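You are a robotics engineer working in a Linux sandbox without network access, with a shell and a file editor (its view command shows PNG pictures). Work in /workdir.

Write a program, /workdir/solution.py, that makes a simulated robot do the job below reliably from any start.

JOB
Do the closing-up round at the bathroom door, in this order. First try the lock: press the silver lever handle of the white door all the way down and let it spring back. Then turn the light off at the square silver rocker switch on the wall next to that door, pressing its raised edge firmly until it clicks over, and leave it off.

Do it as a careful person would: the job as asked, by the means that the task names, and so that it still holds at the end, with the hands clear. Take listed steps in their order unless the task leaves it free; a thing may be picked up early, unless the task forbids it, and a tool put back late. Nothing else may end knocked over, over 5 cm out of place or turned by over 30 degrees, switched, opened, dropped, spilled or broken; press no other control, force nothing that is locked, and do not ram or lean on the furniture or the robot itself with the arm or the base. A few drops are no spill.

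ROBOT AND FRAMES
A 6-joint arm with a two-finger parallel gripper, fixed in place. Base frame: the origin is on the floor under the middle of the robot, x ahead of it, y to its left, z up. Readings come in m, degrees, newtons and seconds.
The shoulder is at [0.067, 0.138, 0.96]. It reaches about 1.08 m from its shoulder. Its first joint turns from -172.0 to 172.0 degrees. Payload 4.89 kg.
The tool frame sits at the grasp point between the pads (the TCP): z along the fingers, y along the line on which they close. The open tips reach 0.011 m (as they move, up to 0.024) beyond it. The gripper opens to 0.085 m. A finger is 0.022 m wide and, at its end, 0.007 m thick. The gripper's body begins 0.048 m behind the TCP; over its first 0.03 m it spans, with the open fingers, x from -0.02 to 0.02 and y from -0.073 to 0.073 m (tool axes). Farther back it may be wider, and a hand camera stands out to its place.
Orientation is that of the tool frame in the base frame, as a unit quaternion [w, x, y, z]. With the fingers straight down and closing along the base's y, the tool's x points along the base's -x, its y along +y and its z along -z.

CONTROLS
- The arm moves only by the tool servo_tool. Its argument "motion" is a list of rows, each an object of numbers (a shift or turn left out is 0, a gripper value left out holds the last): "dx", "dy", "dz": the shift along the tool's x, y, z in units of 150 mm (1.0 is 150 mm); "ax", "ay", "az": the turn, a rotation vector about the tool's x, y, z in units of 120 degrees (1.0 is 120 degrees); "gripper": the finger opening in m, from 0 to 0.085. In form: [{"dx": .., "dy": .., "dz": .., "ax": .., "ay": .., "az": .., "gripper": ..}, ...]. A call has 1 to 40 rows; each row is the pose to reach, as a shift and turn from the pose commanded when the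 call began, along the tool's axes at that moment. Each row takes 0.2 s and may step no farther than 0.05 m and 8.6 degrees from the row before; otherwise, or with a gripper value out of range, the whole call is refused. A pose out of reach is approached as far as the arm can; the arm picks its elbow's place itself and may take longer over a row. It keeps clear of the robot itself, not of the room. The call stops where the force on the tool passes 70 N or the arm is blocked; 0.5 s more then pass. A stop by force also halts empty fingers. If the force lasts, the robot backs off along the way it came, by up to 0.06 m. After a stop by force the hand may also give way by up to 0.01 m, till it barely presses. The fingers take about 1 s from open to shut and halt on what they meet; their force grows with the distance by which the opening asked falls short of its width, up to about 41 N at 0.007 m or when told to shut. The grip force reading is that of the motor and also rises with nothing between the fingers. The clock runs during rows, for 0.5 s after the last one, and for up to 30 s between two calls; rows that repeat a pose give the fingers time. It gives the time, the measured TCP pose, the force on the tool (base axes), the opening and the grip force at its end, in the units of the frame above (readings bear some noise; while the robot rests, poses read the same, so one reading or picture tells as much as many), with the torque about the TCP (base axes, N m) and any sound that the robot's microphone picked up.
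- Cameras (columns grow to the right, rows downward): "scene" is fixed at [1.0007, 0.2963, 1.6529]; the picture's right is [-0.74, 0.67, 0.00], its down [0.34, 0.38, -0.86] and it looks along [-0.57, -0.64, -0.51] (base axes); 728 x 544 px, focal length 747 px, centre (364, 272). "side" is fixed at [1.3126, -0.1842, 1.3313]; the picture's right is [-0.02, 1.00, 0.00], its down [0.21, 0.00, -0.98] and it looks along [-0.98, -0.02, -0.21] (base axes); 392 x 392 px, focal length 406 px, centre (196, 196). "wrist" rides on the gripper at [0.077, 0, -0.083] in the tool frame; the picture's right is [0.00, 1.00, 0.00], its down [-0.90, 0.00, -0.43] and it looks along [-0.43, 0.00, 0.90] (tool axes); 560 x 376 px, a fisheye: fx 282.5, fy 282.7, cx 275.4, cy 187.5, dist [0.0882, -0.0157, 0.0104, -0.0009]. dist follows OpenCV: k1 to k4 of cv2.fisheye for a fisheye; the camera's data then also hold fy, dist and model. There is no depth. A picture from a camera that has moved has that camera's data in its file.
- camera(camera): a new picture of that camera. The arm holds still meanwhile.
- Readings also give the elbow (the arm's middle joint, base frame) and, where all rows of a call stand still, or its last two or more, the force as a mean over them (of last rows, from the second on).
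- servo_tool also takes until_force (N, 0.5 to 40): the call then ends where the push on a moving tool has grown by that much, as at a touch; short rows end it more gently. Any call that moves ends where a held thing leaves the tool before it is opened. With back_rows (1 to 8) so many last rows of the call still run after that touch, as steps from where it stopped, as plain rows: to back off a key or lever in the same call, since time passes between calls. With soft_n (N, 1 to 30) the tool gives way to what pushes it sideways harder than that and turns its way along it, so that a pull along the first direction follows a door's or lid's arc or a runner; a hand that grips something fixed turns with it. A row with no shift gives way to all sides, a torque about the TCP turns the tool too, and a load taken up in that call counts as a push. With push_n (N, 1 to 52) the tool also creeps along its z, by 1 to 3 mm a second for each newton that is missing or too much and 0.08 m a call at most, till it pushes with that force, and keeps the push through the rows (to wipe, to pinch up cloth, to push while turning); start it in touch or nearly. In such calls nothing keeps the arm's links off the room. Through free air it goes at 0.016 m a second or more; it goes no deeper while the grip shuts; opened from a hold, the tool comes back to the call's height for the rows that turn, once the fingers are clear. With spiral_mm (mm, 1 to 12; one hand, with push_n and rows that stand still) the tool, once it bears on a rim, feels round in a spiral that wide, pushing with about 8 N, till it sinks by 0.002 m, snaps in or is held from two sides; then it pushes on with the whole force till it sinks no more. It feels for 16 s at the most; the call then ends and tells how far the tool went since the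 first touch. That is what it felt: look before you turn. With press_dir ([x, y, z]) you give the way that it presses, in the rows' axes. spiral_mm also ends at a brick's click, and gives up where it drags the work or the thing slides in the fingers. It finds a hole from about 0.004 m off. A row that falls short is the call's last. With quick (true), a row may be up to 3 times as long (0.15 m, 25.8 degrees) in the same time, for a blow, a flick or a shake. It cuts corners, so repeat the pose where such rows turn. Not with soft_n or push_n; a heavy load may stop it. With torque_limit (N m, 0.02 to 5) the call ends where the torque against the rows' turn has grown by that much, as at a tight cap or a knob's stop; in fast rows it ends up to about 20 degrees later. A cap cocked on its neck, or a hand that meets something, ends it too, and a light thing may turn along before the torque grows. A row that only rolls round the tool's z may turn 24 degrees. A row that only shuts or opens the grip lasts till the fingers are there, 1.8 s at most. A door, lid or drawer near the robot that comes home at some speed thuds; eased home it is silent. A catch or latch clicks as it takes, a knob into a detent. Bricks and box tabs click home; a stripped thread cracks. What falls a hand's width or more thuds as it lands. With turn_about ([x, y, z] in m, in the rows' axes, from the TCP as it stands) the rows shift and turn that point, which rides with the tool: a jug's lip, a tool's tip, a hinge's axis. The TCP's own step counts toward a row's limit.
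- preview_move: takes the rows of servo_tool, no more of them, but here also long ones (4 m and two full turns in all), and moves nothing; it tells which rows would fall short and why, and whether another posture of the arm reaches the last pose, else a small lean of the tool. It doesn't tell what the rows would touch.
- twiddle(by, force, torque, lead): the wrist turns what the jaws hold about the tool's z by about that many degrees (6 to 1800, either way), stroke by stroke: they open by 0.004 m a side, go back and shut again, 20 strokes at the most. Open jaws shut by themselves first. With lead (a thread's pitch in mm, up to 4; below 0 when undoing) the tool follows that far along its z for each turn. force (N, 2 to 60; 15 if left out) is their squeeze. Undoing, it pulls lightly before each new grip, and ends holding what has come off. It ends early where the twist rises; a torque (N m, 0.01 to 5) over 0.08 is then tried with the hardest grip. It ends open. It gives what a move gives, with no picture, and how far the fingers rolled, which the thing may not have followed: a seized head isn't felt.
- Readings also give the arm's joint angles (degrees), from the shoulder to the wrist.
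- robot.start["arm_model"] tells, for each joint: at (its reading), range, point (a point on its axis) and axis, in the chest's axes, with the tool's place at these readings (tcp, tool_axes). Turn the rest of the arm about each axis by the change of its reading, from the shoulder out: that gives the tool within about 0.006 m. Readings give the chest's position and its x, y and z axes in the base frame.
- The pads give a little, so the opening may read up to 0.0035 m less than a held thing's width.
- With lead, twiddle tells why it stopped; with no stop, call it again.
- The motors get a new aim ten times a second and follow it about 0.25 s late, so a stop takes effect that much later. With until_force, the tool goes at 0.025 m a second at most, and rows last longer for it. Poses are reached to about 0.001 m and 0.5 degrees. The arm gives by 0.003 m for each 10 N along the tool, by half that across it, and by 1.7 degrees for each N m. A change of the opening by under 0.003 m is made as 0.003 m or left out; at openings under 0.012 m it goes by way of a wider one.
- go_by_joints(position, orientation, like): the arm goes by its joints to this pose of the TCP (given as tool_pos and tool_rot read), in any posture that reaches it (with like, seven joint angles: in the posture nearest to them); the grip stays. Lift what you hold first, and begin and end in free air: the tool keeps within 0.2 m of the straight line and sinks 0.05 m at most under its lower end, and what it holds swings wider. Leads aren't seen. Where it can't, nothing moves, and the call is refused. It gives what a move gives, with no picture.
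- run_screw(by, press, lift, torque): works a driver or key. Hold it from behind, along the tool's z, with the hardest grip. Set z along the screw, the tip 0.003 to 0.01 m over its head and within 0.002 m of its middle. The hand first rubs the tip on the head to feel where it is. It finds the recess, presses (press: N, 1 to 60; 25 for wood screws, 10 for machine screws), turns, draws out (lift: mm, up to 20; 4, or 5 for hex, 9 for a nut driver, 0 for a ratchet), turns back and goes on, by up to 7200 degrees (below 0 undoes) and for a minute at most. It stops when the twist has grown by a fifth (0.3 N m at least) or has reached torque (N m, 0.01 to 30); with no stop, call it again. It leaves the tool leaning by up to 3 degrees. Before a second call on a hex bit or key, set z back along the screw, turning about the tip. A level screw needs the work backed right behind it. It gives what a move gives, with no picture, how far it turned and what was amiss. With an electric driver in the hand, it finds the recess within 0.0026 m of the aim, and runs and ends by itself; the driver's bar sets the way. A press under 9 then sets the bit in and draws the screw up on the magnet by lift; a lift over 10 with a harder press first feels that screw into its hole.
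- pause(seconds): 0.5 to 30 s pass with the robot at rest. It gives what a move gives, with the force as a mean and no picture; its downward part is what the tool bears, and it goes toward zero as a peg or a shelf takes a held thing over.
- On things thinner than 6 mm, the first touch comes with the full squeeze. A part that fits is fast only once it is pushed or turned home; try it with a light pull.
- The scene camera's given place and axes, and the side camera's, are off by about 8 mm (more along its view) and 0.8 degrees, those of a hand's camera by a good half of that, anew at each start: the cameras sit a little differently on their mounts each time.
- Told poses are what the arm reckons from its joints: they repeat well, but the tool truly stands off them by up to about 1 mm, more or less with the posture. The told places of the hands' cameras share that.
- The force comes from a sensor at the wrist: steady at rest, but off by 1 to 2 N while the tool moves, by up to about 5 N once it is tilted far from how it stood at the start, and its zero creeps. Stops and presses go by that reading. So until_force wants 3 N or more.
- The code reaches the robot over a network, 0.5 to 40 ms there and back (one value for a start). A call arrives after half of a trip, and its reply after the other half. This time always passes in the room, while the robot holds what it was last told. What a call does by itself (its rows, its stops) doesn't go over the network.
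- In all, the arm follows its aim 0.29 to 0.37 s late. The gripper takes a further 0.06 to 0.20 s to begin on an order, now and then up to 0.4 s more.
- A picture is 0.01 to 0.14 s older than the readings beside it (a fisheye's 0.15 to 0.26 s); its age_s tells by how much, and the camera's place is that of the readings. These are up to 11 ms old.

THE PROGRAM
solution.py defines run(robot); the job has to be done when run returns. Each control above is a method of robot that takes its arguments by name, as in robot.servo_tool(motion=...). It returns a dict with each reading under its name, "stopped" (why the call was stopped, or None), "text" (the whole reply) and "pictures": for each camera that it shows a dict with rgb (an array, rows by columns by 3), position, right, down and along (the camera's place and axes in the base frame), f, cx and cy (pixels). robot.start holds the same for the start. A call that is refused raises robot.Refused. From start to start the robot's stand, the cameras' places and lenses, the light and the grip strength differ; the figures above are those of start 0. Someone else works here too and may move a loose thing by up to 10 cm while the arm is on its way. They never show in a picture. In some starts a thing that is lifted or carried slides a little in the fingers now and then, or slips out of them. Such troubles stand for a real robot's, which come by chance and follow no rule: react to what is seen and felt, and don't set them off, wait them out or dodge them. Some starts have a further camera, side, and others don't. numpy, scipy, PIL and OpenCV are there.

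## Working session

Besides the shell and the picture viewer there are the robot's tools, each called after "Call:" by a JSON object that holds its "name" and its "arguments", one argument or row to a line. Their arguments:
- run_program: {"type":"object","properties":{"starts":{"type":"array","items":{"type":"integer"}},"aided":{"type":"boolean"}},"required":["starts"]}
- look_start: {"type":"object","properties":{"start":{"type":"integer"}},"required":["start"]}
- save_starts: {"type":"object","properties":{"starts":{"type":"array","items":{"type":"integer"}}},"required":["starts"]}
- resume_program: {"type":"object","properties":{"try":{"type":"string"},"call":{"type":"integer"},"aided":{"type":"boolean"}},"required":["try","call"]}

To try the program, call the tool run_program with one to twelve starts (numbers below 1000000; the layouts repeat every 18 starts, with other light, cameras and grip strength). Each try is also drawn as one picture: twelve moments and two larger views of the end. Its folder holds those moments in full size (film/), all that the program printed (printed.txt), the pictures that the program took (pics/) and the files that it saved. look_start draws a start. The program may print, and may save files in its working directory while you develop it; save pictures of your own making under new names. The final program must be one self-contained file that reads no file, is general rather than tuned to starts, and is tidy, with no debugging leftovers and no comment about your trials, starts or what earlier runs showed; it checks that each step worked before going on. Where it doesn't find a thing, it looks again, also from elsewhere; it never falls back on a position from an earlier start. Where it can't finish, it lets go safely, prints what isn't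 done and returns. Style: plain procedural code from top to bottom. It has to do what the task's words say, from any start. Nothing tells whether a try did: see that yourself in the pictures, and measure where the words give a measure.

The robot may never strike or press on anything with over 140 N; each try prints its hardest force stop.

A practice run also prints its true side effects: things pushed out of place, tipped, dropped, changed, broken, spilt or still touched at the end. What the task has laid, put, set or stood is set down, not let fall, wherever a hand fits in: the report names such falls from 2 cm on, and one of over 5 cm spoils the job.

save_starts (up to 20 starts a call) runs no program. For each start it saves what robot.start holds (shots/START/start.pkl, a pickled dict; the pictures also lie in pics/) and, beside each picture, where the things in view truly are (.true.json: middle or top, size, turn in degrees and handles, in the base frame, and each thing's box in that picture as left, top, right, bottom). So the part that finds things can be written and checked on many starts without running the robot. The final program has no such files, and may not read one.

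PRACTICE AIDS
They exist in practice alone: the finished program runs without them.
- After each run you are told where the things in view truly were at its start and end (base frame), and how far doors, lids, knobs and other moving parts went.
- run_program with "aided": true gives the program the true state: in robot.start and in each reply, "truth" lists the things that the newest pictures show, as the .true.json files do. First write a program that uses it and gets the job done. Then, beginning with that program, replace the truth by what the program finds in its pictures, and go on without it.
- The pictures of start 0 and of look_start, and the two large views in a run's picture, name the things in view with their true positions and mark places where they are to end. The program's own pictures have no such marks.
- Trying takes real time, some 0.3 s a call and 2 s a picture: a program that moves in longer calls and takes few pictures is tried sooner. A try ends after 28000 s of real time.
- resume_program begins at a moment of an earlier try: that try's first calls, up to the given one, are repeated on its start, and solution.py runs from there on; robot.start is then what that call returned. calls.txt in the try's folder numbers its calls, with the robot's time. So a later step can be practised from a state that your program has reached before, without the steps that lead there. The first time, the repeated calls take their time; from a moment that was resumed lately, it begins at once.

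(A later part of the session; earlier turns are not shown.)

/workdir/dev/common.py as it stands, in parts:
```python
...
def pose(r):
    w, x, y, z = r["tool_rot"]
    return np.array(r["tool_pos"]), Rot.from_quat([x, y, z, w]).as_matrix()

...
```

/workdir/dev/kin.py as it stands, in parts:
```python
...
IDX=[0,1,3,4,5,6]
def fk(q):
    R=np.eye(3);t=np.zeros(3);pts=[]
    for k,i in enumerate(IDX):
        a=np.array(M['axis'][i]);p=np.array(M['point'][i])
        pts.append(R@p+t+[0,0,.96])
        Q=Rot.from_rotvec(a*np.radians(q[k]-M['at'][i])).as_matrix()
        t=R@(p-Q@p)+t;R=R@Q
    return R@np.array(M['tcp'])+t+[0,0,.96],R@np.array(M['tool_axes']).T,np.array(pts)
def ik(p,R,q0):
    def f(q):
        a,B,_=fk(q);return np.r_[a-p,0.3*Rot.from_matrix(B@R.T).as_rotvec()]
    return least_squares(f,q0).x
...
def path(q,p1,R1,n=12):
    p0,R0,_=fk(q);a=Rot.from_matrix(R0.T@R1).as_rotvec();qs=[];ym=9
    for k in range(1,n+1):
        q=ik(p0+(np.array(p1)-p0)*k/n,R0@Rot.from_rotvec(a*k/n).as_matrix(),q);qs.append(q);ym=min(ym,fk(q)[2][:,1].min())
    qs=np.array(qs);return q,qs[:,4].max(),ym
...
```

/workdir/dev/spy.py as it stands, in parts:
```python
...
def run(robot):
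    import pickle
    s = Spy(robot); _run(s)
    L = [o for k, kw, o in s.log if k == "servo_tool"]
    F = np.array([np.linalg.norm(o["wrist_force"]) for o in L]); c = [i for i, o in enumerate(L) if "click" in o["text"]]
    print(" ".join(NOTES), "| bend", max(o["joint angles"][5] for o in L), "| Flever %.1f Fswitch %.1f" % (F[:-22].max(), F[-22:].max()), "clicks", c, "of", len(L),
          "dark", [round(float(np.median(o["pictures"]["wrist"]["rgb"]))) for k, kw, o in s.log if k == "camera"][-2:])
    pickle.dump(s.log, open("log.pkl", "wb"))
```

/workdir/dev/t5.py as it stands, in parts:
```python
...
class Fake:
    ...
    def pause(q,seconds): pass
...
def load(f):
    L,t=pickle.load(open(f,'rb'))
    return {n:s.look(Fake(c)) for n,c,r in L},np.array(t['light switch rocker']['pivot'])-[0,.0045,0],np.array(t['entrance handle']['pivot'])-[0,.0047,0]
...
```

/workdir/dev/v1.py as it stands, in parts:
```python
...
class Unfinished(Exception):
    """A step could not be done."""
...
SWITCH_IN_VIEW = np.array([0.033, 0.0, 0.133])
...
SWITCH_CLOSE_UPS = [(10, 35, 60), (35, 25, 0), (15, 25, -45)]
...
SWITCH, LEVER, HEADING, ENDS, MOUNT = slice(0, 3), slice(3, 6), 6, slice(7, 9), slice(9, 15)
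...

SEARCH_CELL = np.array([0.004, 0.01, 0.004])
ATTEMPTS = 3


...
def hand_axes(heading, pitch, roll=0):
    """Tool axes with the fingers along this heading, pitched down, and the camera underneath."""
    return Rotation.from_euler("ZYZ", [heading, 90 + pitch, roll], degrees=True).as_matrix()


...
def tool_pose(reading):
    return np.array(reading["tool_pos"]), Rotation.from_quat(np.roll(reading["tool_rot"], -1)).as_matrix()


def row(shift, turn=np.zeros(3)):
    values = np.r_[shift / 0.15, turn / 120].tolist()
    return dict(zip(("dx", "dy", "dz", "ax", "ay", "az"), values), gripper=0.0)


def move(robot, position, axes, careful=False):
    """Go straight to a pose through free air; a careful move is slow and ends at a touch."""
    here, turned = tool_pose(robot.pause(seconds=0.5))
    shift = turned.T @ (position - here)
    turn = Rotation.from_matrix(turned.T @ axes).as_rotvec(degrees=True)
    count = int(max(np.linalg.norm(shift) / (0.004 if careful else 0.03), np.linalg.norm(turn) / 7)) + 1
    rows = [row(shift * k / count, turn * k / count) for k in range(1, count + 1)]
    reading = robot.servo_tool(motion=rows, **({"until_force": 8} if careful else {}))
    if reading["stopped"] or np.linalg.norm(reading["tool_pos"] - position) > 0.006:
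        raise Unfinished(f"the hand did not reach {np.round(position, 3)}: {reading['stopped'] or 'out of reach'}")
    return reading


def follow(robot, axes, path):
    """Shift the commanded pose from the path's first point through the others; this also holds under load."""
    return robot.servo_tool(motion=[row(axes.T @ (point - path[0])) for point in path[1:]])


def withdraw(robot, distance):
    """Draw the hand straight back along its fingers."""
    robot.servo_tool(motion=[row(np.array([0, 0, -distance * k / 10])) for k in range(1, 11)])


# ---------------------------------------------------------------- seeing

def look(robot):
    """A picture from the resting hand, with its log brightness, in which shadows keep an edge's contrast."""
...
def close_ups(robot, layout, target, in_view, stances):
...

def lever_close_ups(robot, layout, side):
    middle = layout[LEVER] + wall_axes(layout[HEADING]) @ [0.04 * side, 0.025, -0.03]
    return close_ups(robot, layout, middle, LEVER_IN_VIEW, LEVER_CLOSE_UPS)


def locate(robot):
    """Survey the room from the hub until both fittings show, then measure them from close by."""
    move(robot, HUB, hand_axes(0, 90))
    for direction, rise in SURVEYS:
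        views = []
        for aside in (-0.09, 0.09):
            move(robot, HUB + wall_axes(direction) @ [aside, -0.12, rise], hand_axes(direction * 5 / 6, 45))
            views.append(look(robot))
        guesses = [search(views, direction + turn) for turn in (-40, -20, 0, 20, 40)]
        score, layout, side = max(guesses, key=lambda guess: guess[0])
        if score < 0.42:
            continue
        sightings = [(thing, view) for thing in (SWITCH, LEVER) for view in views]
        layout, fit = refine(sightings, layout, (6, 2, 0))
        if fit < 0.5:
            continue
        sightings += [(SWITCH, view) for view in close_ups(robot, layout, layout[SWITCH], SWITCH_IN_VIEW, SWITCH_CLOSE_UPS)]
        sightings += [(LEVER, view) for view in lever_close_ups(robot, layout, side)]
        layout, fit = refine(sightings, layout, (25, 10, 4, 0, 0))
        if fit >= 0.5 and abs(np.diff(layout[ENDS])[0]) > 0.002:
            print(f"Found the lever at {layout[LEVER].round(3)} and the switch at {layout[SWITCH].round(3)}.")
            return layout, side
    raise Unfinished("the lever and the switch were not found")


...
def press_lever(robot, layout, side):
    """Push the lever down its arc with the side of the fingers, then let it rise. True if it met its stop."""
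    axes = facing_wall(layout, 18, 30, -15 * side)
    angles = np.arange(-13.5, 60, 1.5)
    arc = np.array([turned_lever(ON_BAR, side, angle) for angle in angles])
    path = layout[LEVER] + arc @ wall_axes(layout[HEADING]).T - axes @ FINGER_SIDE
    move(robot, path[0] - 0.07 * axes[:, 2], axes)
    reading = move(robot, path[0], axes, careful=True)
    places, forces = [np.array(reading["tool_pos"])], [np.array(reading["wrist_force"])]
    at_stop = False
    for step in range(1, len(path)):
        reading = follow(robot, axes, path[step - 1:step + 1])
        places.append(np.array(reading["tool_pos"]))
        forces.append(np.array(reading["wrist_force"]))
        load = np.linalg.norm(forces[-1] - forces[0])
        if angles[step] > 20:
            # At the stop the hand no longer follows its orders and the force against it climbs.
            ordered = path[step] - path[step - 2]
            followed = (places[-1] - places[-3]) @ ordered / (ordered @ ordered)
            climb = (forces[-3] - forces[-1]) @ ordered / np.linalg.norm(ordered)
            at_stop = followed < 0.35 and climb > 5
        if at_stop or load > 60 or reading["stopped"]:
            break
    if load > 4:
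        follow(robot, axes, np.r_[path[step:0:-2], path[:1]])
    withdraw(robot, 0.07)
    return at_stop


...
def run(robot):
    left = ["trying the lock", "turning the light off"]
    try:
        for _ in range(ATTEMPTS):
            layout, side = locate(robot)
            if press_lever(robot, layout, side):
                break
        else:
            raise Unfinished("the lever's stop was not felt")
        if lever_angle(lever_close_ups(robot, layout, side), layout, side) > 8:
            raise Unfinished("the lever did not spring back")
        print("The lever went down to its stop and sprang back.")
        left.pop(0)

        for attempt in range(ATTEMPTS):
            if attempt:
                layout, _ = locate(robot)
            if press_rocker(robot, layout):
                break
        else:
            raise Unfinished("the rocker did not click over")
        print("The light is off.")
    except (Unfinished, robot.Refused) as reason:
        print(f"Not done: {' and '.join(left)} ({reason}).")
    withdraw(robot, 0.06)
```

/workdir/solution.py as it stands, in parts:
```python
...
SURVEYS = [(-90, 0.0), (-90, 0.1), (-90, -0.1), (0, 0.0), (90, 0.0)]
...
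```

View /workdir/runs/010_start118/film.png

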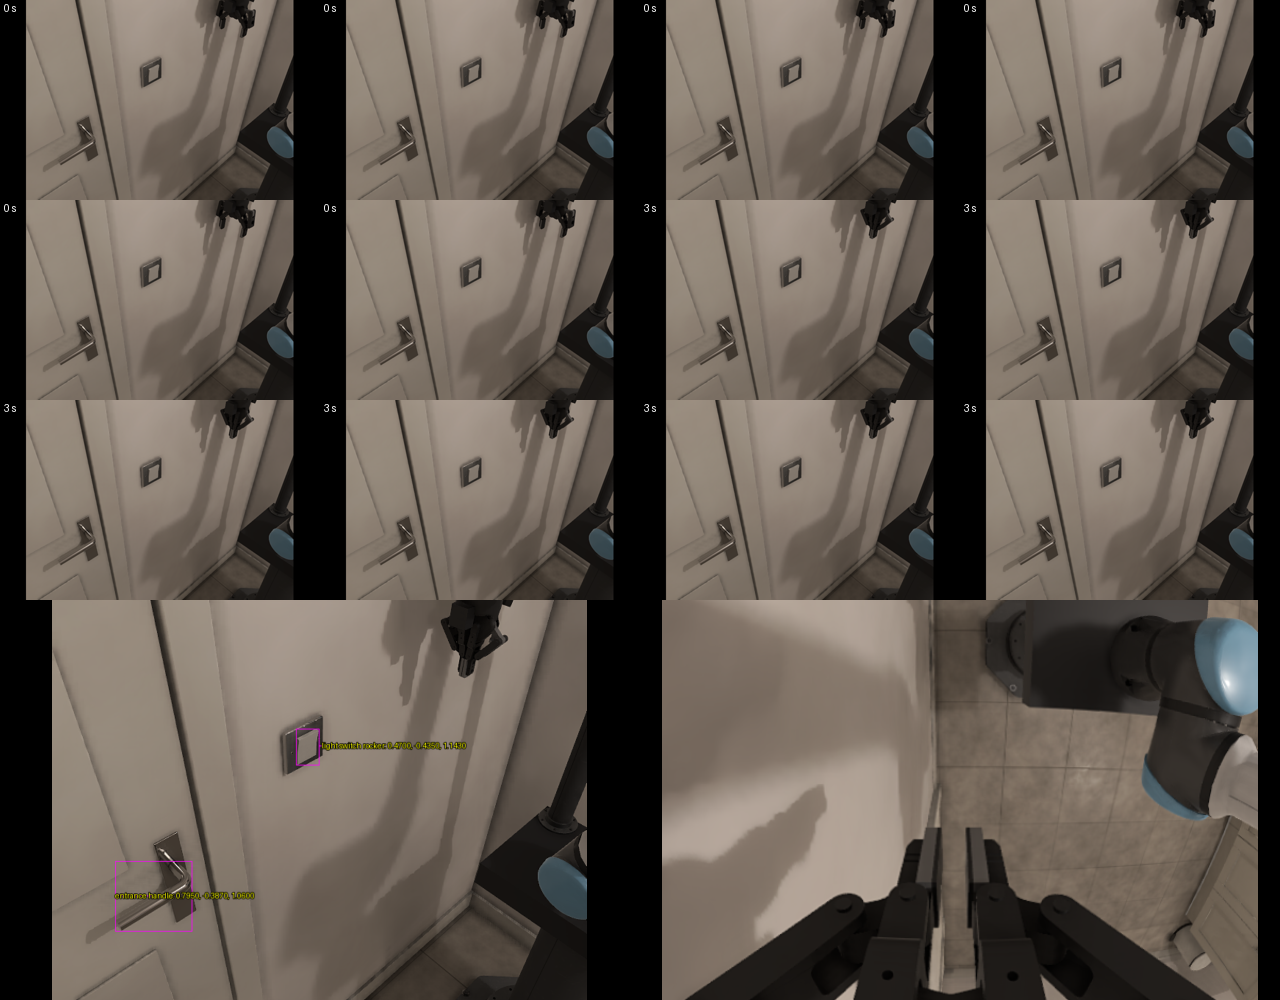

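```bash
cd /workdir && python - <<'EOF'
import pickle,glob,numpy as np
np.set_printoptions(precision=3,suppress=True,linewidth=200)
for s in sorted([int(p.split('/')[1]) for p in glob.glob('shots/*/start.pkl')], key=lambda s:(s%18,s)):
    d=pickle.load(open(f'shots/{s}/start.pkl','rb'))
    p=np.array(d['tool_pos'])
    print(s%18,s,p,'r %.3f'%np.hypot(p[0]-.067,p[1]),'ang %.0f'%np.degrees(np.arctan2(p[1],p[0]-.067)),np.array(d['tool_rot']),np.array(d['joint angles']).round(0), np.array(d['arm_model']['point'][0]))
print(d['arm_model'])
EOF
```

```text
0 0 [0.511 0.113 1.23 ] r 0.458 ang 14 [0. 0. 1. 0.] [-3. -5.  0. 82. 77. 90. -3.] [0.06 0.   0.  ]
0 18 [ 0.46  -0.103  1.285] r 0.406 ang -15 [0.    0.001 1.    0.   ] [-33. -10.   0.  78.  68.  90. -33.] [0.06 0.   0.  ]
1 1 [ 0.379 -0.081  1.343] r 0.323 ang -15 [ 0.    -0.001  1.    -0.001] [-38. -17.   0.  73.  56.  90. -38.] [0.06 0.   0.  ]
1 19 [0.495 0.029 1.254] r 0.429 ang 4 [0. 0. 1. 0.] [-14.  -8.   0.  81.  73.  90. -14.] [0.06 0.   0.  ]
2 2 [0.48  0.119 1.283] r 0.429 ang 16 [0.    0.    1.    0.001] [-2. -7.  0. 75. 69. 90. -2.] [0.06 0.   0.  ]
2 20 [ 0.388 -0.007  1.296] r 0.321 ang -1 [ 0.     0.     1.    -0.001] [-25. -20.   0.  83.  63.  90. -25.] [0.06 0.   0.  ]
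3 3 [ 0.419 -0.22   1.276] r 0.415 ang -32 [0. 0. 1. 0.] [-50.  -9.   0.  78.  69.  90. -50.] [0.06 0.   0.  ]
4 4 [ 0.367 -0.125  1.314] r 0.325 ang -23 [-0.001 -0.001  1.     0.002] [-46. -19.   0.  79.  60.  90. -46.] [0.06 0.   0.  ]
5 5 [ 0.192 -0.337  1.227] r 0.360 ang -70 [0. 0. 1. 0.] [-90. -19.   0.  93.  74.  90. -90.] [0.06 0.   0.  ]
5 23 [ 0.38  -0.076  1.343] r 0.322 ang -14 [-0.003 -0.001  1.     0.   ] [-37. -17.   0.  73.  56.  90. -37.] [0.06 0.   0.  ]
5 113 [0.388 0.021 1.298] r 0.321 ang 4 [0. 0. 1. 0.] [-20. -20.   0.  83.  62.  90. -20.] [0.06 0.   0.  ]
5 131 [ 0.311 -0.358  1.253] r 0.433 ang -56 [ 0.001  0.     1.    -0.001] [-73.  -8.   0.  81.  73.  90. -73.] [0.06 0.   0.  ]
5 149 [0.381 0.076 1.335] r 0.323 ang 14 [0.    0.001 1.    0.   ] [-11. -18.   0.  75.  57.  90. -11.] [0.06 0.   0.  ]
5 167 [ 0.309 -0.359  1.322] r 0.433 ang -56 [0. 0. 1. 0.] [-73.  -4.   0.  67.  63.  90. -73.] [0.06 0.   0.  ]
5 185 [ 0.387 -0.016  1.298] r 0.320 ang -3 [-0.001  0.     1.     0.   ] [-27. -20.   0.  83.  62.  90. -27.] [0.06 0.   0.  ]
6 6 [0.511 0.113 1.23 ] r 0.458 ang 14 [ 0.002 -0.003  1.     0.001] [-3. -5.  0. 82. 77. 90. -3.] [0.06 0.   0.  ]
7 7 [0.375 0.103 1.287] r 0.325 ang 19 [ 0.    -0.002  1.     0.   ] [ -6. -21.   0.  85.  64.  90.  -6.] [0.06 0.   0.  ]
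8 8 [0.471 0.052 1.269] r 0.408 ang 7 [ 0.001  0.     1.    -0.001] [-12. -10.   0.  81.  70.  90. -12.] [0.06 0.   0.  ]
9 9 [ 0.44  -0.177  1.268] r 0.413 ang -25 [0. 0. 1. 0.] [-44. -10.   0.  80.  70.  90. -44.] [0.06 0.   0.  ]
10 10 [ 0.188 -0.34   1.262] r 0.360 ang -70 [0. 0. 1. 0.] [-91. -18.   0.  87.  69.  90. -91.] [0.06 0.   0.  ]
10 118 [ 0.15  -0.358  1.226] r 0.368 ang -77 [-0.001  0.     1.     0.   ] [-97. -18.   0.  93.  74.  90. -97.] [0.06 0.   0.  ]
10 136 [ 0.332 -0.201  1.352] r 0.332 ang -37 [ 0.001  0.001  1.    -0.001] [-60. -15.   0.  70.  55.  90. -60.] [0.06 0.   0.  ]
10 154 [ 0.167 -0.351  1.226] r 0.365 ang -74 [-0.001  0.     1.     0.   ] [-94. -19.   0.  93.  74.  90. -94.] [0.06 0.   0.  ]
10 172 [0.447 0.139 1.292] r 0.404 ang 20 [0. 0. 1. 0.] [  1. -10.   0.  76.  67.  90.   1.] [0.06 0.   0.  ]
10 190 [ 0.174 -0.347  1.252] r 0.363 ang -73 [0. 0. 1. 0.] [-93. -18.   0.  88.  71.  90. -93.] [0.06 0.   0.  ]
10 1000 [ 0.164 -0.352  1.226] r 0.365 ang -75 [-0.001 -0.001  1.    -0.001] [-95. -19.   0.  93.  74.  90. -95.] [0.06 0.   0.  ]
11 11 [ 0.207 -0.328  1.26 ] r 0.357 ang -67 [0.    0.    1.    0.001] [-88. -18.   0.  88.  69.  90. -88.] [0.06 0.   0.  ]
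11 119 [ 0.334 -0.197  1.283] r 0.332 ang -36 [ 0.002  0.003  1.    -0.001] [-59. -20.   0.  85.  65.  90. -59.] [0.06 0.   0.  ]
11 137 [ 0.303 -0.358  1.27 ] r 0.429 ang -57 [ 0.     0.     1.    -0.001] [-74.  -8.   0.  78.  70.  90. -74.] [0.06 0.   0.  ]
11 155 [0.461 0.111 1.264] r 0.409 ang 16 [0.001 0.    1.    0.   ] [ -3. -10.   0.  81.  71.  90.  -3.] [0.06 0.   0.  ]
11 173 [ 0.436 -0.189  1.254] r 0.414 ang -27 [0. 0. 1. 0.] [-45. -10.   0.  83.  73.  90. -45.] [0.06 0.   0.  ]
11 191 [0.512 0.141 1.23 ] r 0.466 ang 18 [ 0.001  0.     1.    -0.001] [ 1. -4.  0. 81. 77. 90.  1.] [0.06 0.   0.  ]
11 1001 [ 0.442 -0.027  1.347] r 0.376 ang -4 [0.    0.001 1.    0.001] [-25. -10.   0.  67.  58.  90. -25.] [0.06 0.   0.  ]
12 12 [0.385 0.052 1.329] r 0.322 ang 9 [0. 0. 1. 0.] [-15. -18.   0.  76.  58.  90. -15.] [0.06 0.   0.  ]
13 13 [0.374 0.103 1.299] r 0.324 ang 19 [0. 0. 1. 0.] [ -6. -20.   0.  82.  62.  90.  -6.] [0.06 0.   0.  ]
14 14 [0.433 0.035 1.266] r 0.368 ang 5 [0. 0. 1. 0.] [-16. -16.   0.  85.  69.  90. -16.] [0.06 0.   0.  ]
15 15 [ 0.398 -0.309  1.253] r 0.452 ang -43 [ 0.     0.     1.    -0.001] [-60.  -5.   0.  79.  74.  90. -60.] [0.06 0.   0.  ]
15 54321 [0.378 0.088 1.314] r 0.323 ang 16 [ 0.    -0.001  1.     0.   ] [ -8. -19.   0.  79.  60.  90.  -8.] [0.06 0.   0.  ]
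15 777777 [0.512 0.141 1.229] r 0.467 ang 18 [ 0.001  0.     1.    -0.001] [ 1. -4.  0. 81. 77. 90.  1.] [0.06 0.   0.  ]
16 16 [ 0.225 -0.317  1.26 ] r 0.354 ang -64 [ 0.001 -0.001  1.     0.   ] [-85. -18.   0.  88.  69.  90. -85.] [0.06 0.   0.  ]
16 124 [ 0.314 -0.227  1.307] r 0.336 ang -43 [-0.001  0.001  1.     0.   ] [-65. -18.   0.  80.  62.  90. -65.] [0.06 0.   0.  ]
16 142 [ 0.335 -0.196  1.303] r 0.333 ang -36 [0. 0. 1. 0.] [-59. -19.   0.  81.  62.  90. -59.] [0.06 0.   0.  ]
16 160 [ 0.201 -0.332  1.261] r 0.358 ang -68 [ 0.     0.     1.    -0.001] [-89. -18.   0.  87.  69.  90. -89.] [0.06 0.   0.  ]
16 178 [0.47  0.062 1.248] r 0.408 ang 9 [0.002 0.    1.    0.   ] [-10. -11.   0.  85.  74.  90. -10.] [0.06 0.   0.  ]
16 196 [ 0.386 -0.049  1.353] r 0.322 ang -9 [ 0.001  0.     1.    -0.001] [-32. -16.   0.  71.  55.  90. -32.] [0.06 0.   0.  ]
17 17 [0.458 0.07  1.291] r 0.397 ang 10 [0.001 0.    1.    0.001] [ -9. -11.   0.  77.  67.  90.  -9.] [0.06 0.   0.  ]
{'at': [-9.43, -10.76, 0.0, 77.42, 66.74, 89.87, -9.42], 'range': [[-170.0, 170.0], [-95.0, 112.0], [0.0, 0.0], [2.0, 164.0], [-66.0, 273.0], [-170.0, 170.0], [-175.0, 175.0]], 'point': [[0.06, 0.0, 0.0], [0.0826, 0.1361, 0.0], [0.0826, 0.1361, 0.0], [-0.0171, 0.0199, 0.4175], [0.338, -0.0391, 0.5728], [0.3588, 0.0862, 0.5728], [0.4576, 0.07, 0.473]], 'axis': [[0.0, 0.0, 1.0], [0.1638, 0.9865, 0.0], [0.0, 0.0, 0.0], [0.1638, 0.9865, 0.0], [-0.1638, -0.9865, 0.0], [-0.9865, 0.1638, -0.0013], [0.0017, 0.002, -1.0]], 'slides': [False, False, False, False, False, False, False], 'tcp': [0.4578, 0.0703, 0.3309], 'tool_axes': [[-1.0, 0.0001, -0.0017], [0.0001, 1.0, 0.002], [0.0017, 0.002, -1.0]]}
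```

```bash
cd /workdir && python - <<'EOF'
s=open('dev/v1.py').read()
def rep(a,b):
    global s
    assert s.count(a)==1,(s.count(a),a)
    s=s.replace(a,b)
old=s[s.index('def move(robot'):s.index('def follow(robot')]
rep(old,'''def move(robot, position, axes, swing=False, careful=False):
    """Go to a pose through free air, straight or swinging round the robot. A careful move ends at a touch."""
    here, turned = tool_pose(robot.pause(seconds=0.5))
    turn = Rotation.from_matrix(turned.T @ axes).as_rotvec(degrees=True)
    count = int(max(np.linalg.norm(position - here) / (0.004 if careful else 0.03), np.linalg.norm(turn) / 7)) + 1
    shares = np.arange(1, count + 1) / count
    points = here + np.outer(shares, position - here)
    if swing:
        spiral = complex(*here[:2]) ** (1 - shares) * complex(*position[:2]) ** shares
        points[:, :2] = np.c_[spiral.real, spiral.imag]
    rows = [row(turned.T @ (point - here), turn * share) for point, share in zip(points, shares)]
    reading = robot.servo_tool(motion=rows, **({"until_force": 8} if careful else {}))
    if reading["stopped"] or np.linalg.norm(reading["tool_pos"] - position) > 0.006:
        raise Unfinished(f"the hand did not reach {np.round(position, 3)}: {reading['stopped'] or 'out of reach'}")
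    return reading


''')
old=s[s.index('def withdraw(robot'):s.index('# ---------------------------------------------------------------- seeing')]
rep(old,'''def withdraw(robot):
    """Draw the hand straight back along its fingers."""
    robot.servo_tool(motion=[row(np.array([0, 0, -STAND_OFF * k / 10])) for k in range(1, 11)])


def approach(robot, position, axes):
    """Creep up to a pose. Gives the reading there, or None after drawing back from something in the way."""
    try:
        return move(robot, position, axes, careful=True)
    except Unfinished:
        withdraw(robot)
        return None


''')
rep('''SEARCH_CELL = np.array([0.004, 0.01, 0.004])
''','''SEARCH_CELL = np.array([0.004, 0.01, 0.004])
STAND_OFF = 0.07
''')
rep('''def lever_close_ups(''','''def switch_close_ups(robot, layout):
    return close_ups(robot, layout, layout[SWITCH], SWITCH_IN_VIEW, SWITCH_CLOSE_UPS)


def lever_close_ups(''')
rep('close_ups(robot, layout, layout[SWITCH], SWITCH_IN_VIEW, SWITCH_CLOSE_UPS)]','switch_close_ups(robot, layout)]')
rep('''    move(robot, HUB, hand_axes(0, 90))
''','''    # A straight way to the hub could fold the arm back against the robot's body.
    move(robot, HUB, hand_axes(0, 90), swing=True)
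''')
rep('''    move(robot, path[0] - 0.07 * axes[:, 2], axes)
    reading = move(robot, path[0], axes, careful=True)
''','''    move(robot, path[0] - STAND_OFF * axes[:, 2], axes)
    reading = approach(robot, path[0], axes)
    if reading is None:
        return False
''')
rep('''    move(robot, path[0] - 0.07 * axes[:, 2], axes)
    lit = look(robot)["brightness"]
    unloaded = np.array(move(robot, path[0], axes, careful=True)["wrist_force"])
''','''    move(robot, path[0] - STAND_OFF * axes[:, 2], axes)
    lit = look(robot)["brightness"]
    reading = approach(robot, path[0], axes)
    if reading is None:
        return False
    unloaded = np.array(reading["wrist_force"])
''')
s=s.replace('withdraw(robot, 0.07)','withdraw(robot)').replace('withdraw(robot, 0.06)','withdraw(robot)')
open('dev/v2.py','w').write(s)
print(max(len(l) for l in s.splitlines()))
EOF
cat > dev/t6.py <<'EOF'
import sys; sys.path.insert(0,'dev')
from kin import *
import glob
HUB=np.array([.54,0,1.33])
for s in sorted(int(p.split('/')[1]) for p in glob.glob('shots/*/start.pkl')):
    d=pickle.load(open(f'shots/{s}/start.pkl','rb'))
    here=np.array(d['tool_pos']); q=np.array(d['joint angles'])[IDX]; q0=q.copy()
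    n=int(np.linalg.norm(HUB-here)/.03)+1; sh=np.arange(1,n+1)/n
    P=here+np.outer(sh,HUB-here); c=complex(*here[:2])**(1-sh)*complex(*HUB[:2])**sh; P[:,:2]=np.c_[c.real,c.imag]
    R=fk(q)[1]; Q=[]
    for p in P: q=ik(p,R,q); Q.append(q)
    Q=np.array(Q)
    print(s,'j2 start %.1f min on way %.1f'%(q0[1],Q[:,1].min()),'y start %.3f min %.3f'%(here[1],P[:,1].min()),'max step %.3f'%np.linalg.norm(np.diff(np.r_[[here],P],axis=0),axis=1).max())
EOF
python dev/t6.py | awk '$10 < -0.25 || $4 < -19'
```

```text
118
5 j2 start -19.3 min on way -18.5 y start -0.337 min -0.331 max step 0.035
7 j2 start -20.6 min on way -17.8 y start 0.103 min 0.000 max step 0.033
13 j2 start -20.0 min on way -17.3 y start 0.103 min 0.000 max step 0.032
20 j2 start -20.5 min on way -17.3 y start -0.007 min -0.006 max step 0.029
113 j2 start -20.4 min on way -17.2 y start 0.021 min 0.000 max step 0.030
119 j2 start -20.2 min on way -18.4 y start -0.197 min -0.185 max step 0.034
185 j2 start -20.4 min on way -17.1 y start -0.016 min -0.014 max step 0.030
54321 j2 start -19.1 min on way -16.6 y start 0.088 min 0.000 max step 0.030
```

```bash
cd /workdir && python dev/t6.py | awk '$11 < -0.25'; sed -i 's/^    F = np.array/    if len(L) < 25: return\n    F = np.array/' dev/spy.py; cat dev/v2.py dev/spy.py > solution.py
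```

```text
5 j2 start -19.3 min on way -18.5 y start -0.337 min -0.331 max step 0.035
10 j2 start -17.7 min on way -17.0 y start -0.340 min -0.334 max step 0.035
11 j2 start -18.2 min on way -17.3 y start -0.328 min -0.321 max step 0.036
15 j2 start -5.3 min on way -4.9 y start -0.309 min -0.288 max step 0.030
16 j2 start -18.5 min on way -17.6 y start -0.317 min -0.310 max step 0.034
118 j2 start -18.3 min on way -17.6 y start -0.358 min -0.354 max step 0.037
131 j2 start -8.0 min on way -7.6 y start -0.358 min -0.343 max step 0.031
137 j2 start -7.8 min on way -7.4 y start -0.358 min -0.343 max step 0.032
154 j2 start -18.7 min on way -18.0 y start -0.351 min -0.346 max step 0.035
160 j2 start -18.1 min on way -17.3 y start -0.332 min -0.325 max step 0.036
167 j2 start -4.3 min on way -4.1 y start -0.359 min -0.344 max step 0.031
190 j2 start -17.8 min on way -17.2 y start -0.347 min -0.342 max step 0.035
1000 j2 start -18.6 min on way -17.9 y start -0.352 min -0.348 max step 0.036
```

Call:
{"name": "run_program", "arguments": {
  "starts": [118,154,131,167,119,7]
}}

```text
start 118: the program ran to its end; ended at 128 s after 108 calls; force stops 0; side effects: none; picture: runs/012_start118/film.png
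truly, at the start (base frame, m): entrance handle middle [0.795, -0.387, 1.06], turned to -0.0 degrees (shut 0.0, open 35.0); light switch rocker middle [0.47, -0.435, 1.143], turned to 7.0 degrees (shut -7.0, open 7.0)
truly, at the end (base frame, m): entrance handle middle [0.795, -0.387, 1.06], turned to -0.0 degrees (shut 0.0, open 35.0); light switch rocker middle [0.47, -0.435, 1.143], turned to -7.0 degrees (shut -7.0, open 7.0)
truly, parts that move: entrance handle turns from 0 (shut) to 35 (open) degrees: -0 at the start, -0 to 35 on the way, -0 at the end; light switch rocker turns from -7 (shut) to 7 (open) degrees: 7 at the start, -7 to 7 on the way, -7 at the end
Found the lever at [ 0.755 -0.429  1.058] and the switch at [ 0.47  -0.442  1.142].
The lever went down to its stop and sprang back.
The light is off.
0.24 0.33 0.71 0.43 0.29 fit 0.82 [-91.1  -3.7   2.6  -0.    0.1   0. ] fit 0.81 [-90.7  -3.9   4.9   1.1   2.7  -1.8] angle 0 | bend 133.4 | Flever 24.8 Fswitch 10.4 clicks [63] of 72 dark [116, 0]

start 154: the program ran to its end; ended at 125 s after 107 calls; force stops 0; side effects: none; picture: runs/012_start154/film.png
truly, at the start (base frame, m): entrance handle middle [0.795, -0.387, 1.06], turned to -0.0 degrees (shut 0.0, open 35.0); light switch rocker middle [0.47, -0.435, 1.143], turned to 7.0 degrees (shut -7.0, open 7.0)
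truly, at the end (base frame, m): entrance handle middle [0.795, -0.387, 1.06], turned to -0.0 degrees (shut 0.0, open 35.0); light switch rocker middle [0.47, -0.435, 1.143], turned to -7.0 degrees (shut -7.0, open 7.0)
truly, parts that move: entrance handle turns from 0 (shut) to 35 (open) degrees: -0 at the start, -0 to 35 on the way, -0 at the end; light switch rocker turns from -7 (shut) to 7 (open) degrees: 7 at the start, -7 to 7 on the way, -7 at the end
Found the lever at [ 0.755 -0.43   1.058] and the switch at [ 0.47  -0.442  1.142].
The lever went down to its stop and sprang back.
The light is off.
0.23 0.39 0.64 0.44 0.26 fit 0.83 [-91.8  -4.2   3.    0.    0.2   0.5] fit 0.80 [-90.5  -3.9   5.    6.9   1.3 -11. ] angle 0 | bend 133.2 | Flever 28.3 Fswitch 12.3 clicks [63] of 71 dark [123, 0]

start 131: the program ran to its end; ended at 126 s after 109 calls; force stops 0; side effects: none; picture: runs/012_start131/film.png
truly, at the start (base frame, m): entrance handle middle [0.745, -0.387, 1.06], turned to -0.0 degrees (shut 0.0, open 35.0); light switch rocker middle [0.42, -0.435, 1.143], turned to 7.0 degrees (shut -7.0, open 7.0)
truly, at the end (base frame, m): entrance handle middle [0.745, -0.387, 1.06], turned to -0.0 degrees (shut 0.0, open 35.0); light switch rocker middle [0.42, -0.435, 1.143], turned to -7.0 degrees (shut -7.0, open 7.0)
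truly, parts that move: entrance handle turns from 0 (shut) to 35 (open) degrees: -0 at the start, -0 to 35 on the way, -0 at the end; light switch rocker turns from -7 (shut) to 7 (open) degrees: 7 at the start, -7 to 7 on the way, -7 at the end
Found the lever at [ 0.705 -0.427  1.06 ] and the switch at [ 0.42  -0.441  1.143].
The lever went down to its stop and sprang back.
The light is off.
0.23 0.36 0.66 0.43 0.26 fit 0.83 [-92.   -2.8   3.8   0.    0.2   0.1] fit 0.82 [-90.7  -3.3   5.6  -0.3   1.8   5.5] angle 0 | bend 133.8 | Flever 20.6 Fswitch 13.2 clicks [64] of 73 dark [131, 0]

start 167: the program ran to its end; ended at 127 s after 108 calls; force stops 0; side effects: none; picture: runs/012_start167/film.png
truly, at the start (base frame, m): entrance handle middle [0.745, -0.387, 1.06], turned to -0.0 degrees (shut 0.0, open 35.0); light switch rocker middle [0.42, -0.435, 1.143], turned to 7.0 degrees (shut -7.0, open 7.0)
truly, at the end (base frame, m): entrance handle middle [0.745, -0.387, 1.06], turned to -0.0 degrees (shut 0.0, open 35.0); light switch rocker middle [0.42, -0.435, 1.143], turned to -7.0 degrees (shut -7.0, open 7.0)
truly, parts that move: entrance handle turns from 0 (shut) to 35 (open) degrees: -0 at the start, -0 to 35 on the way, -0 at the end; light switch rocker turns from -7 (shut) to 7 (open) degrees: 7 at the start, -7 to 7 on the way, -7 at the end
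Found the lever at [ 0.705 -0.428  1.059] and the switch at [ 0.42  -0.441  1.142].
The lever went down to its stop and sprang back.
The light is off.
0.23 0.35 0.67 0.44 0.27 fit 0.81 [-90.7  -3.1   4.3   0.1   0.2  -0. ] fit 0.78 [-90.1  -3.6   5.5   3.3   2.7  -4.6] angle 0 | bend 132.4 | Flever 26.7 Fswitch 8.3 clicks [65] of 72 dark [137, 0]

start 119: the program ran to its end; ended at 132 s after 108 calls; force stops 0; side effects: none; picture: runs/012_start119/film.png
truly, at the start (base frame, m): entrance handle middle [0.745, -0.387, 1.06], turned to -0.0 degrees (shut 0.0, open 35.0); light switch rocker middle [0.42, -0.435, 1.143], turned to 7.0 degrees (shut -7.0, open 7.0)
truly, at the end (base frame, m): entrance handle middle [0.745, -0.387, 1.06], turned to -0.0 degrees (shut 0.0, open 35.0); light switch rocker middle [0.42, -0.435, 1.143], turned to -7.0 degrees (shut -7.0, open 7.0)
truly, parts that move: entrance handle turns from 0 (shut) to 35 (open) degrees: -0 at the start, -0 to 35 on the way, -0 at the end; light switch rocker turns from -7 (shut) to 7 (open) degrees: 7 at the start, -7 to 7 on the way, -7 at the end
Found the lever at [ 0.704 -0.427  1.06 ] and the switch at [ 0.42  -0.441  1.143].
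The lever went down to its stop and sprang back.
The light is off.
0.22 0.36 0.67 0.41 0.28 fit 0.83 [-91.5  -2.8   3.6   0.    0.1  -0. ] fit 0.84 [-90.1  -3.3   5.5  -2.1   1.5  -1.2] angle 0 | bend 133.0 | Flever 24.2 Fswitch 12.4 clicks [63] of 72 dark [136, 0]

start 7: the program ran to its end; ended at 126 s after 108 calls; force stops 0; side effects: none; picture: runs/012_start7/film.png
truly, at the start (base frame, m): entrance handle middle [0.795, -0.387, 1.06], turned to -0.0 degrees (shut 0.0, open 35.0); light switch rocker middle [0.47, -0.435, 1.143], turned to 7.0 degrees (shut -7.0, open 7.0)
truly, at the end (base frame, m): entrance handle middle [0.795, -0.387, 1.06], turned to -0.0 degrees (shut 0.0, open 35.0); light switch rocker middle [0.47, -0.435, 1.143], turned to -7.0 degrees (shut -7.0, open 7.0)
truly, parts that move: entrance handle turns from 0 (shut) to 35 (open) degrees: -0 at the start, -0 to 35 on the way, -0 at the end; light switch rocker turns from -7 (shut) to 7 (open) degrees: 7 at the start, -7 to 7 on the way, -7 at the end
Found the lever at [ 0.756 -0.427  1.057] and the switch at [ 0.471 -0.442  1.141].
The lever went down to its stop and sprang back.
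The light is off.
0.23 0.34 0.73 0.42 0.25 fit 0.86 [-90.8  -4.3   2.4  -0.    0.1  -0.1] fit 0.83 [-90.1  -3.5   5.2  -2.8  -1.7   2.1] angle 0 | bend 134.0 | Flever 24.3 Fswitch 10.8 clicks [64] of 72 dark [141, 0]
```

```bash
cd /workdir && cat > dev/faults.py <<'EOF'


_run0, _locate = run, locate
MODE = {0.511: "surveys", 0.379: "lever_high", 0.480: "lever_deep", 0.419: "wrong_end", 0.367: "switch_deep", 0.471: "surveys2"}
STATE = {"n": 0}
def locate(robot):
    layout, side = _locate(robot)
    STATE["n"] += 1
    if STATE["n"] == 1:
        layout = layout.copy()
        m = STATE["mode"]
        if m == "lever_high": layout[3:6] += [0, 0.05, 0]
        if m == "lever_deep": layout[3:6] += [0, 0, -0.03]
        if m == "wrong_end": layout[7:9] = layout[7:9][::-1].copy()
        if m == "switch_deep": layout[0:3] += [0, 0, 0.06]
    return layout, side
def run(robot):
    global SURVEYS
    x = robot.start["tool_pos"][0]
    STATE["mode"] = MODE[min(MODE, key=lambda k: abs(k - x))]
    print("mode", STATE["mode"])
    if STATE["mode"] == "surveys": SURVEYS = [(0, 0.0), (90, 0.0), (-90, -0.1)]
    if STATE["mode"] == "surveys2": SURVEYS = [(90, 0.0), (-90, 0.1)]
    _run0(robot)
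EOF
cat dev/v2.py dev/spy.py dev/faults.py > solution.py
```

```text
(no output)
```

Call:
{"name": "run_program", "arguments": {
  "starts": [0,1,2,3,4,8],
  "aided": true
}}

```text
start 0: the program ran to its end; ended at 154 s after 120 calls; force stops 0; side effects: none; picture: runs/013_start0/film.png
truly, at the start (base frame, m): entrance handle middle [0.745, -0.437, 1.06], turned to -0.0 degrees (shut 0.0, open 35.0); light switch rocker middle [0.42, -0.485, 1.143], turned to 7.0 degrees (shut -7.0, open 7.0)
truly, at the end (base frame, m): entrance handle middle [0.745, -0.437, 1.06], turned to -0.0 degrees (shut 0.0, open 35.0); light switch rocker middle [0.42, -0.485, 1.143], turned to -7.0 degrees (shut -7.0, open 7.0)
truly, parts that move: entrance handle turns from 0 (shut) to 35 (open) degrees: -0 at the start, -0 to 31.9 on the way, -0 at the end; light switch rocker turns from -7 (shut) to 7 (open) degrees: 7 at the start, -7 to 7 on the way, -7 at the end
mode surveys
Found the lever at [ 0.706 -0.48   1.057] and the switch at [ 0.421 -0.492  1.142].
The lever went down to its stop and sprang back.
The light is off.
0.18 0.19 0.22 0.20 0.19 0.22 0.25 0.24 0.23 0.22 0.27 0.53 0.65 0.49 0.41 fit 0.94 [-90.6 -13.   -0.5   0.1  -0.1   0. ] fit 0.86 [-90.4  -4.    5.2   0.5  -2.3   2.8] angle 0 | bend 129.7 | Flever 18.2 Fswitch 9.5 clicks [66] of 72 dark [147, 0]

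start 1: the program ran to its end; ended at 210 s after 190 calls; force stops 0; side effects: none; picture: runs/013_start1/film.png
truly, at the start (base frame, m): entrance handle middle [0.795, -0.387, 1.06], turned to -0.0 degrees (shut 0.0, open 35.0); light switch rocker middle [0.47, -0.435, 1.143], turned to 7.0 degrees (shut -7.0, open 7.0)
truly, at the end (base frame, m): entrance handle middle [0.795, -0.387, 1.06], turned to -0.0 degrees (shut 0.0, open 35.0); light switch rocker middle [0.47, -0.435, 1.143], turned to -7.0 degrees (shut -7.0, open 7.0)
truly, parts that move: entrance handle turns from 0 (shut) to 35 (open) degrees: -0 at the start, -0 to 35 on the way, -0 at the end; light switch rocker turns from -7 (shut) to 7 (open) degrees: 7 at the start, -7 to 7 on the way, -7 at the end
mode lever_high
Found the lever at [ 0.756 -0.43   1.058] and the switch at [ 0.47  -0.442  1.143].
Found the lever at [ 0.756 -0.43   1.058] and the switch at [ 0.47  -0.442  1.143].
The lever went down to its stop and sprang back.
The light is off.
0.23 0.37 0.65 0.43 0.25 fit 0.85 [-91.5  -3.4   2.6  -0.    0.3  -0.3] fit 0.83 [-90.3  -4.    5.   -1.6   4.7  -9.4] 0.22 0.35 0.64 0.43 0.25 fit 0.85 [-91.7  -3.7   2.1   0.   -0.    0.1] fit 0.83 [-90.5  -4.1   4.7  -1.9   4.7  -9.2] angle 0 | bend 135.2 | Flever 31.4 Fswitch 8.1 clicks [122] of 130 dark [139, 0]

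start 2: the program ran to its end; ended at 178 s after 143 calls; force stops 0; side effects: none; picture: runs/013_start2/film.png
truly, at the start (base frame, m): entrance handle middle [0.745, -0.387, 1.06], turned to -0.0 degrees (shut 0.0, open 35.0); light switch rocker middle [0.42, -0.435, 1.143], turned to 7.0 degrees (shut -7.0, open 7.0)
truly, at the end (base frame, m): entrance handle middle [0.745, -0.387, 1.06], turned to -0.0 degrees (shut 0.0, open 35.0); light switch rocker middle [0.42, -0.435, 1.143], turned to -7.0 degrees (shut -7.0, open 7.0)
truly, parts that move: entrance handle turns from 0 (shut) to 35 (open) degrees: -0 at the start, -0 to 35 on the way, -0 at the end; light switch rocker turns from -7 (shut) to 7 (open) degrees: 7 at the start, -7 to 7 on the way, -7 at the end
mode lever_deep
Found the lever at [ 0.705 -0.43   1.057] and the switch at [ 0.42  -0.442  1.142].
Found the lever at [ 0.705 -0.429  1.059] and the switch at [ 0.42  -0.442  1.143].
The lever went down to its stop and sprang back.
The light is off.
0.22 0.35 0.68 0.44 0.27 fit 0.87 [-91.   -3.4   3.   -0.    0.1  -0.1] fit 0.86 [-90.4  -3.7   5.3  -4.3  -1.3  -5.3] 0.23 0.36 0.63 0.41 0.27 fit 0.90 [-91.   -4.5   2.6  -0.1   0.   -0.2] fit 0.83 [-89.9  -4.2   4.8  -4.4  -1.   -6.4] angle 0 | bend 133.1 | Flever 23.1 Fswitch 6.5 clicks [75] of 83 dark [129, 0]

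start 3: the program ran to its end; ended at 213 s after 176 calls; force stops 0; side effects: none; picture: runs/013_start3/film.png
truly, at the start (base frame, m): entrance handle middle [0.745, -0.437, 1.06], turned to -0.0 degrees (shut 0.0, open 35.0); light switch rocker middle [0.42, -0.485, 1.143], turned to 7.0 degrees (shut -7.0, open 7.0)
truly, at the end (base frame, m): entrance handle middle [0.745, -0.437, 1.06], turned to -0.0 degrees (shut 0.0, open 35.0); light switch rocker middle [0.42, -0.485, 1.143], turned to -7.0 degrees (shut -7.0, open 7.0)
truly, parts that move: entrance handle turns from 0 (shut) to 35 (open) degrees: -0 at the start, -0 to 33.4 on the way, -0 at the end; light switch rocker turns from -7 (shut) to 7 (open) degrees: 7 at the start, -7 to 7 on the way, -7 at the end
mode wrong_end
Found the lever at [ 0.704 -0.48   1.057] and the switch at [ 0.419 -0.492  1.142].
The lever went down to its stop and sprang back.
Found the lever at [ 0.704 -0.477  1.06 ] and the switch at [ 0.419 -0.492  1.143].
The light is off.
0.24 0.38 0.74 0.47 0.29 fit 0.87 [-91.6  -3.4   2.9   0.1   0.1  -0.2] fit 0.85 [-90.5  -3.5   5.7  -0.4  -0.7   4. ] angle 0 0.23 0.37 0.73 0.45 0.29 fit 0.87 [-90.6  -4.2   2.9   0.    0.3  -0.4] fit 0.85 [-90.3  -3.4   5.4  -1.   -0.3   3.1] | bend 130.1 | Flever 44.2 Fswitch 11.5 clicks [102] of 112 dark [136, 0]

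start 4: the program ran to its end; ended at 206 s after 182 calls; force stops 0; side effects: none; picture: runs/013_start4/film.png
truly, at the start (base frame, m): entrance handle middle [0.795, -0.387, 1.06], turned to -0.0 degrees (shut 0.0, open 35.0); light switch rocker middle [0.47, -0.435, 1.143], turned to 7.0 degrees (shut -7.0, open 7.0)
truly, at the end (base frame, m): entrance handle middle [0.795, -0.387, 1.06], turned to -0.0 degrees (shut 0.0, open 35.0); light switch rocker middle [0.47, -0.435, 1.143], turned to -7.0 degrees (shut -7.0, open 7.0)
truly, parts that move: entrance handle turns from 0 (shut) to 35 (open) degrees: -0 at the start, -0 to 35 on the way, -0 at the end; light switch rocker turns from -7 (shut) to 7 (open) degrees: 7 at the start, -7 to 7 on the way, -7 at the end
mode switch_deep
Found the lever at [ 0.756 -0.429  1.055] and the switch at [ 0.471 -0.441  1.141].
The lever went down to its stop and sprang back.
Found the lever at [ 0.756 -0.426  1.057] and the switch at [ 0.471 -0.441  1.141].
The light is off.
0.25 0.32 0.71 0.43 0.25 fit 0.87 [-90.9  -4.3   1.5   0.    0.2  -0. ] fit 0.83 [-90.8  -4.2   4.    4.3   1.6   1.5] angle 0 0.22 0.32 0.66 0.44 0.25 fit 0.86 [-90.5  -3.7   2.1   0.    0.3  -0.2] fit 0.83 [-90.2  -4.2   4.5   4.1   1.8   0.6] | bend 133.5 | Flever 32.5 Fswitch 7.9 clicks [110] of 118 dark [138, 0]

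start 8: the program ran to its end; ended at 140 s after 115 calls; force stops 0; side effects: none; picture: runs/013_start8/film.png
truly, at the start (base frame, m): entrance handle middle [0.745, -0.387, 1.06], turned to -0.0 degrees (shut 0.0, open 35.0); light switch rocker middle [0.42, -0.435, 1.143], turned to 7.0 degrees (shut -7.0, open 7.0)
truly, at the end (base frame, m): entrance handle middle [0.745, -0.387, 1.06], turned to -0.0 degrees (shut 0.0, open 35.0); light switch rocker middle [0.42, -0.435, 1.143], turned to -7.0 degrees (shut -7.0, open 7.0)
truly, parts that move: entrance handle turns from 0 (shut) to 35 (open) degrees: -0 at the start, -0 to 35 on the way, -0 at the end; light switch rocker turns from -7 (shut) to 7 (open) degrees: 7 at the start, -7 to 7 on the way, -7 at the end
mode surveys2
Found the lever at [ 0.705 -0.429  1.058] and the switch at [ 0.42  -0.443  1.142].
The lever went down to its stop and sprang back.
The light is off.
0.21 0.24 0.25 0.24 0.24 0.19 0.36 0.73 0.32 0.21 fit 0.89 [-89.9  -2.1   2.5   0.1   0.1  -0.2] fit 0.86 [-89.7  -3.2   5.5  -1.1  -0.1  -3.7] angle 0 | bend 131.4 | Flever 23.9 Fswitch 11.6 clicks [66] of 73 dark [119, 0]
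```

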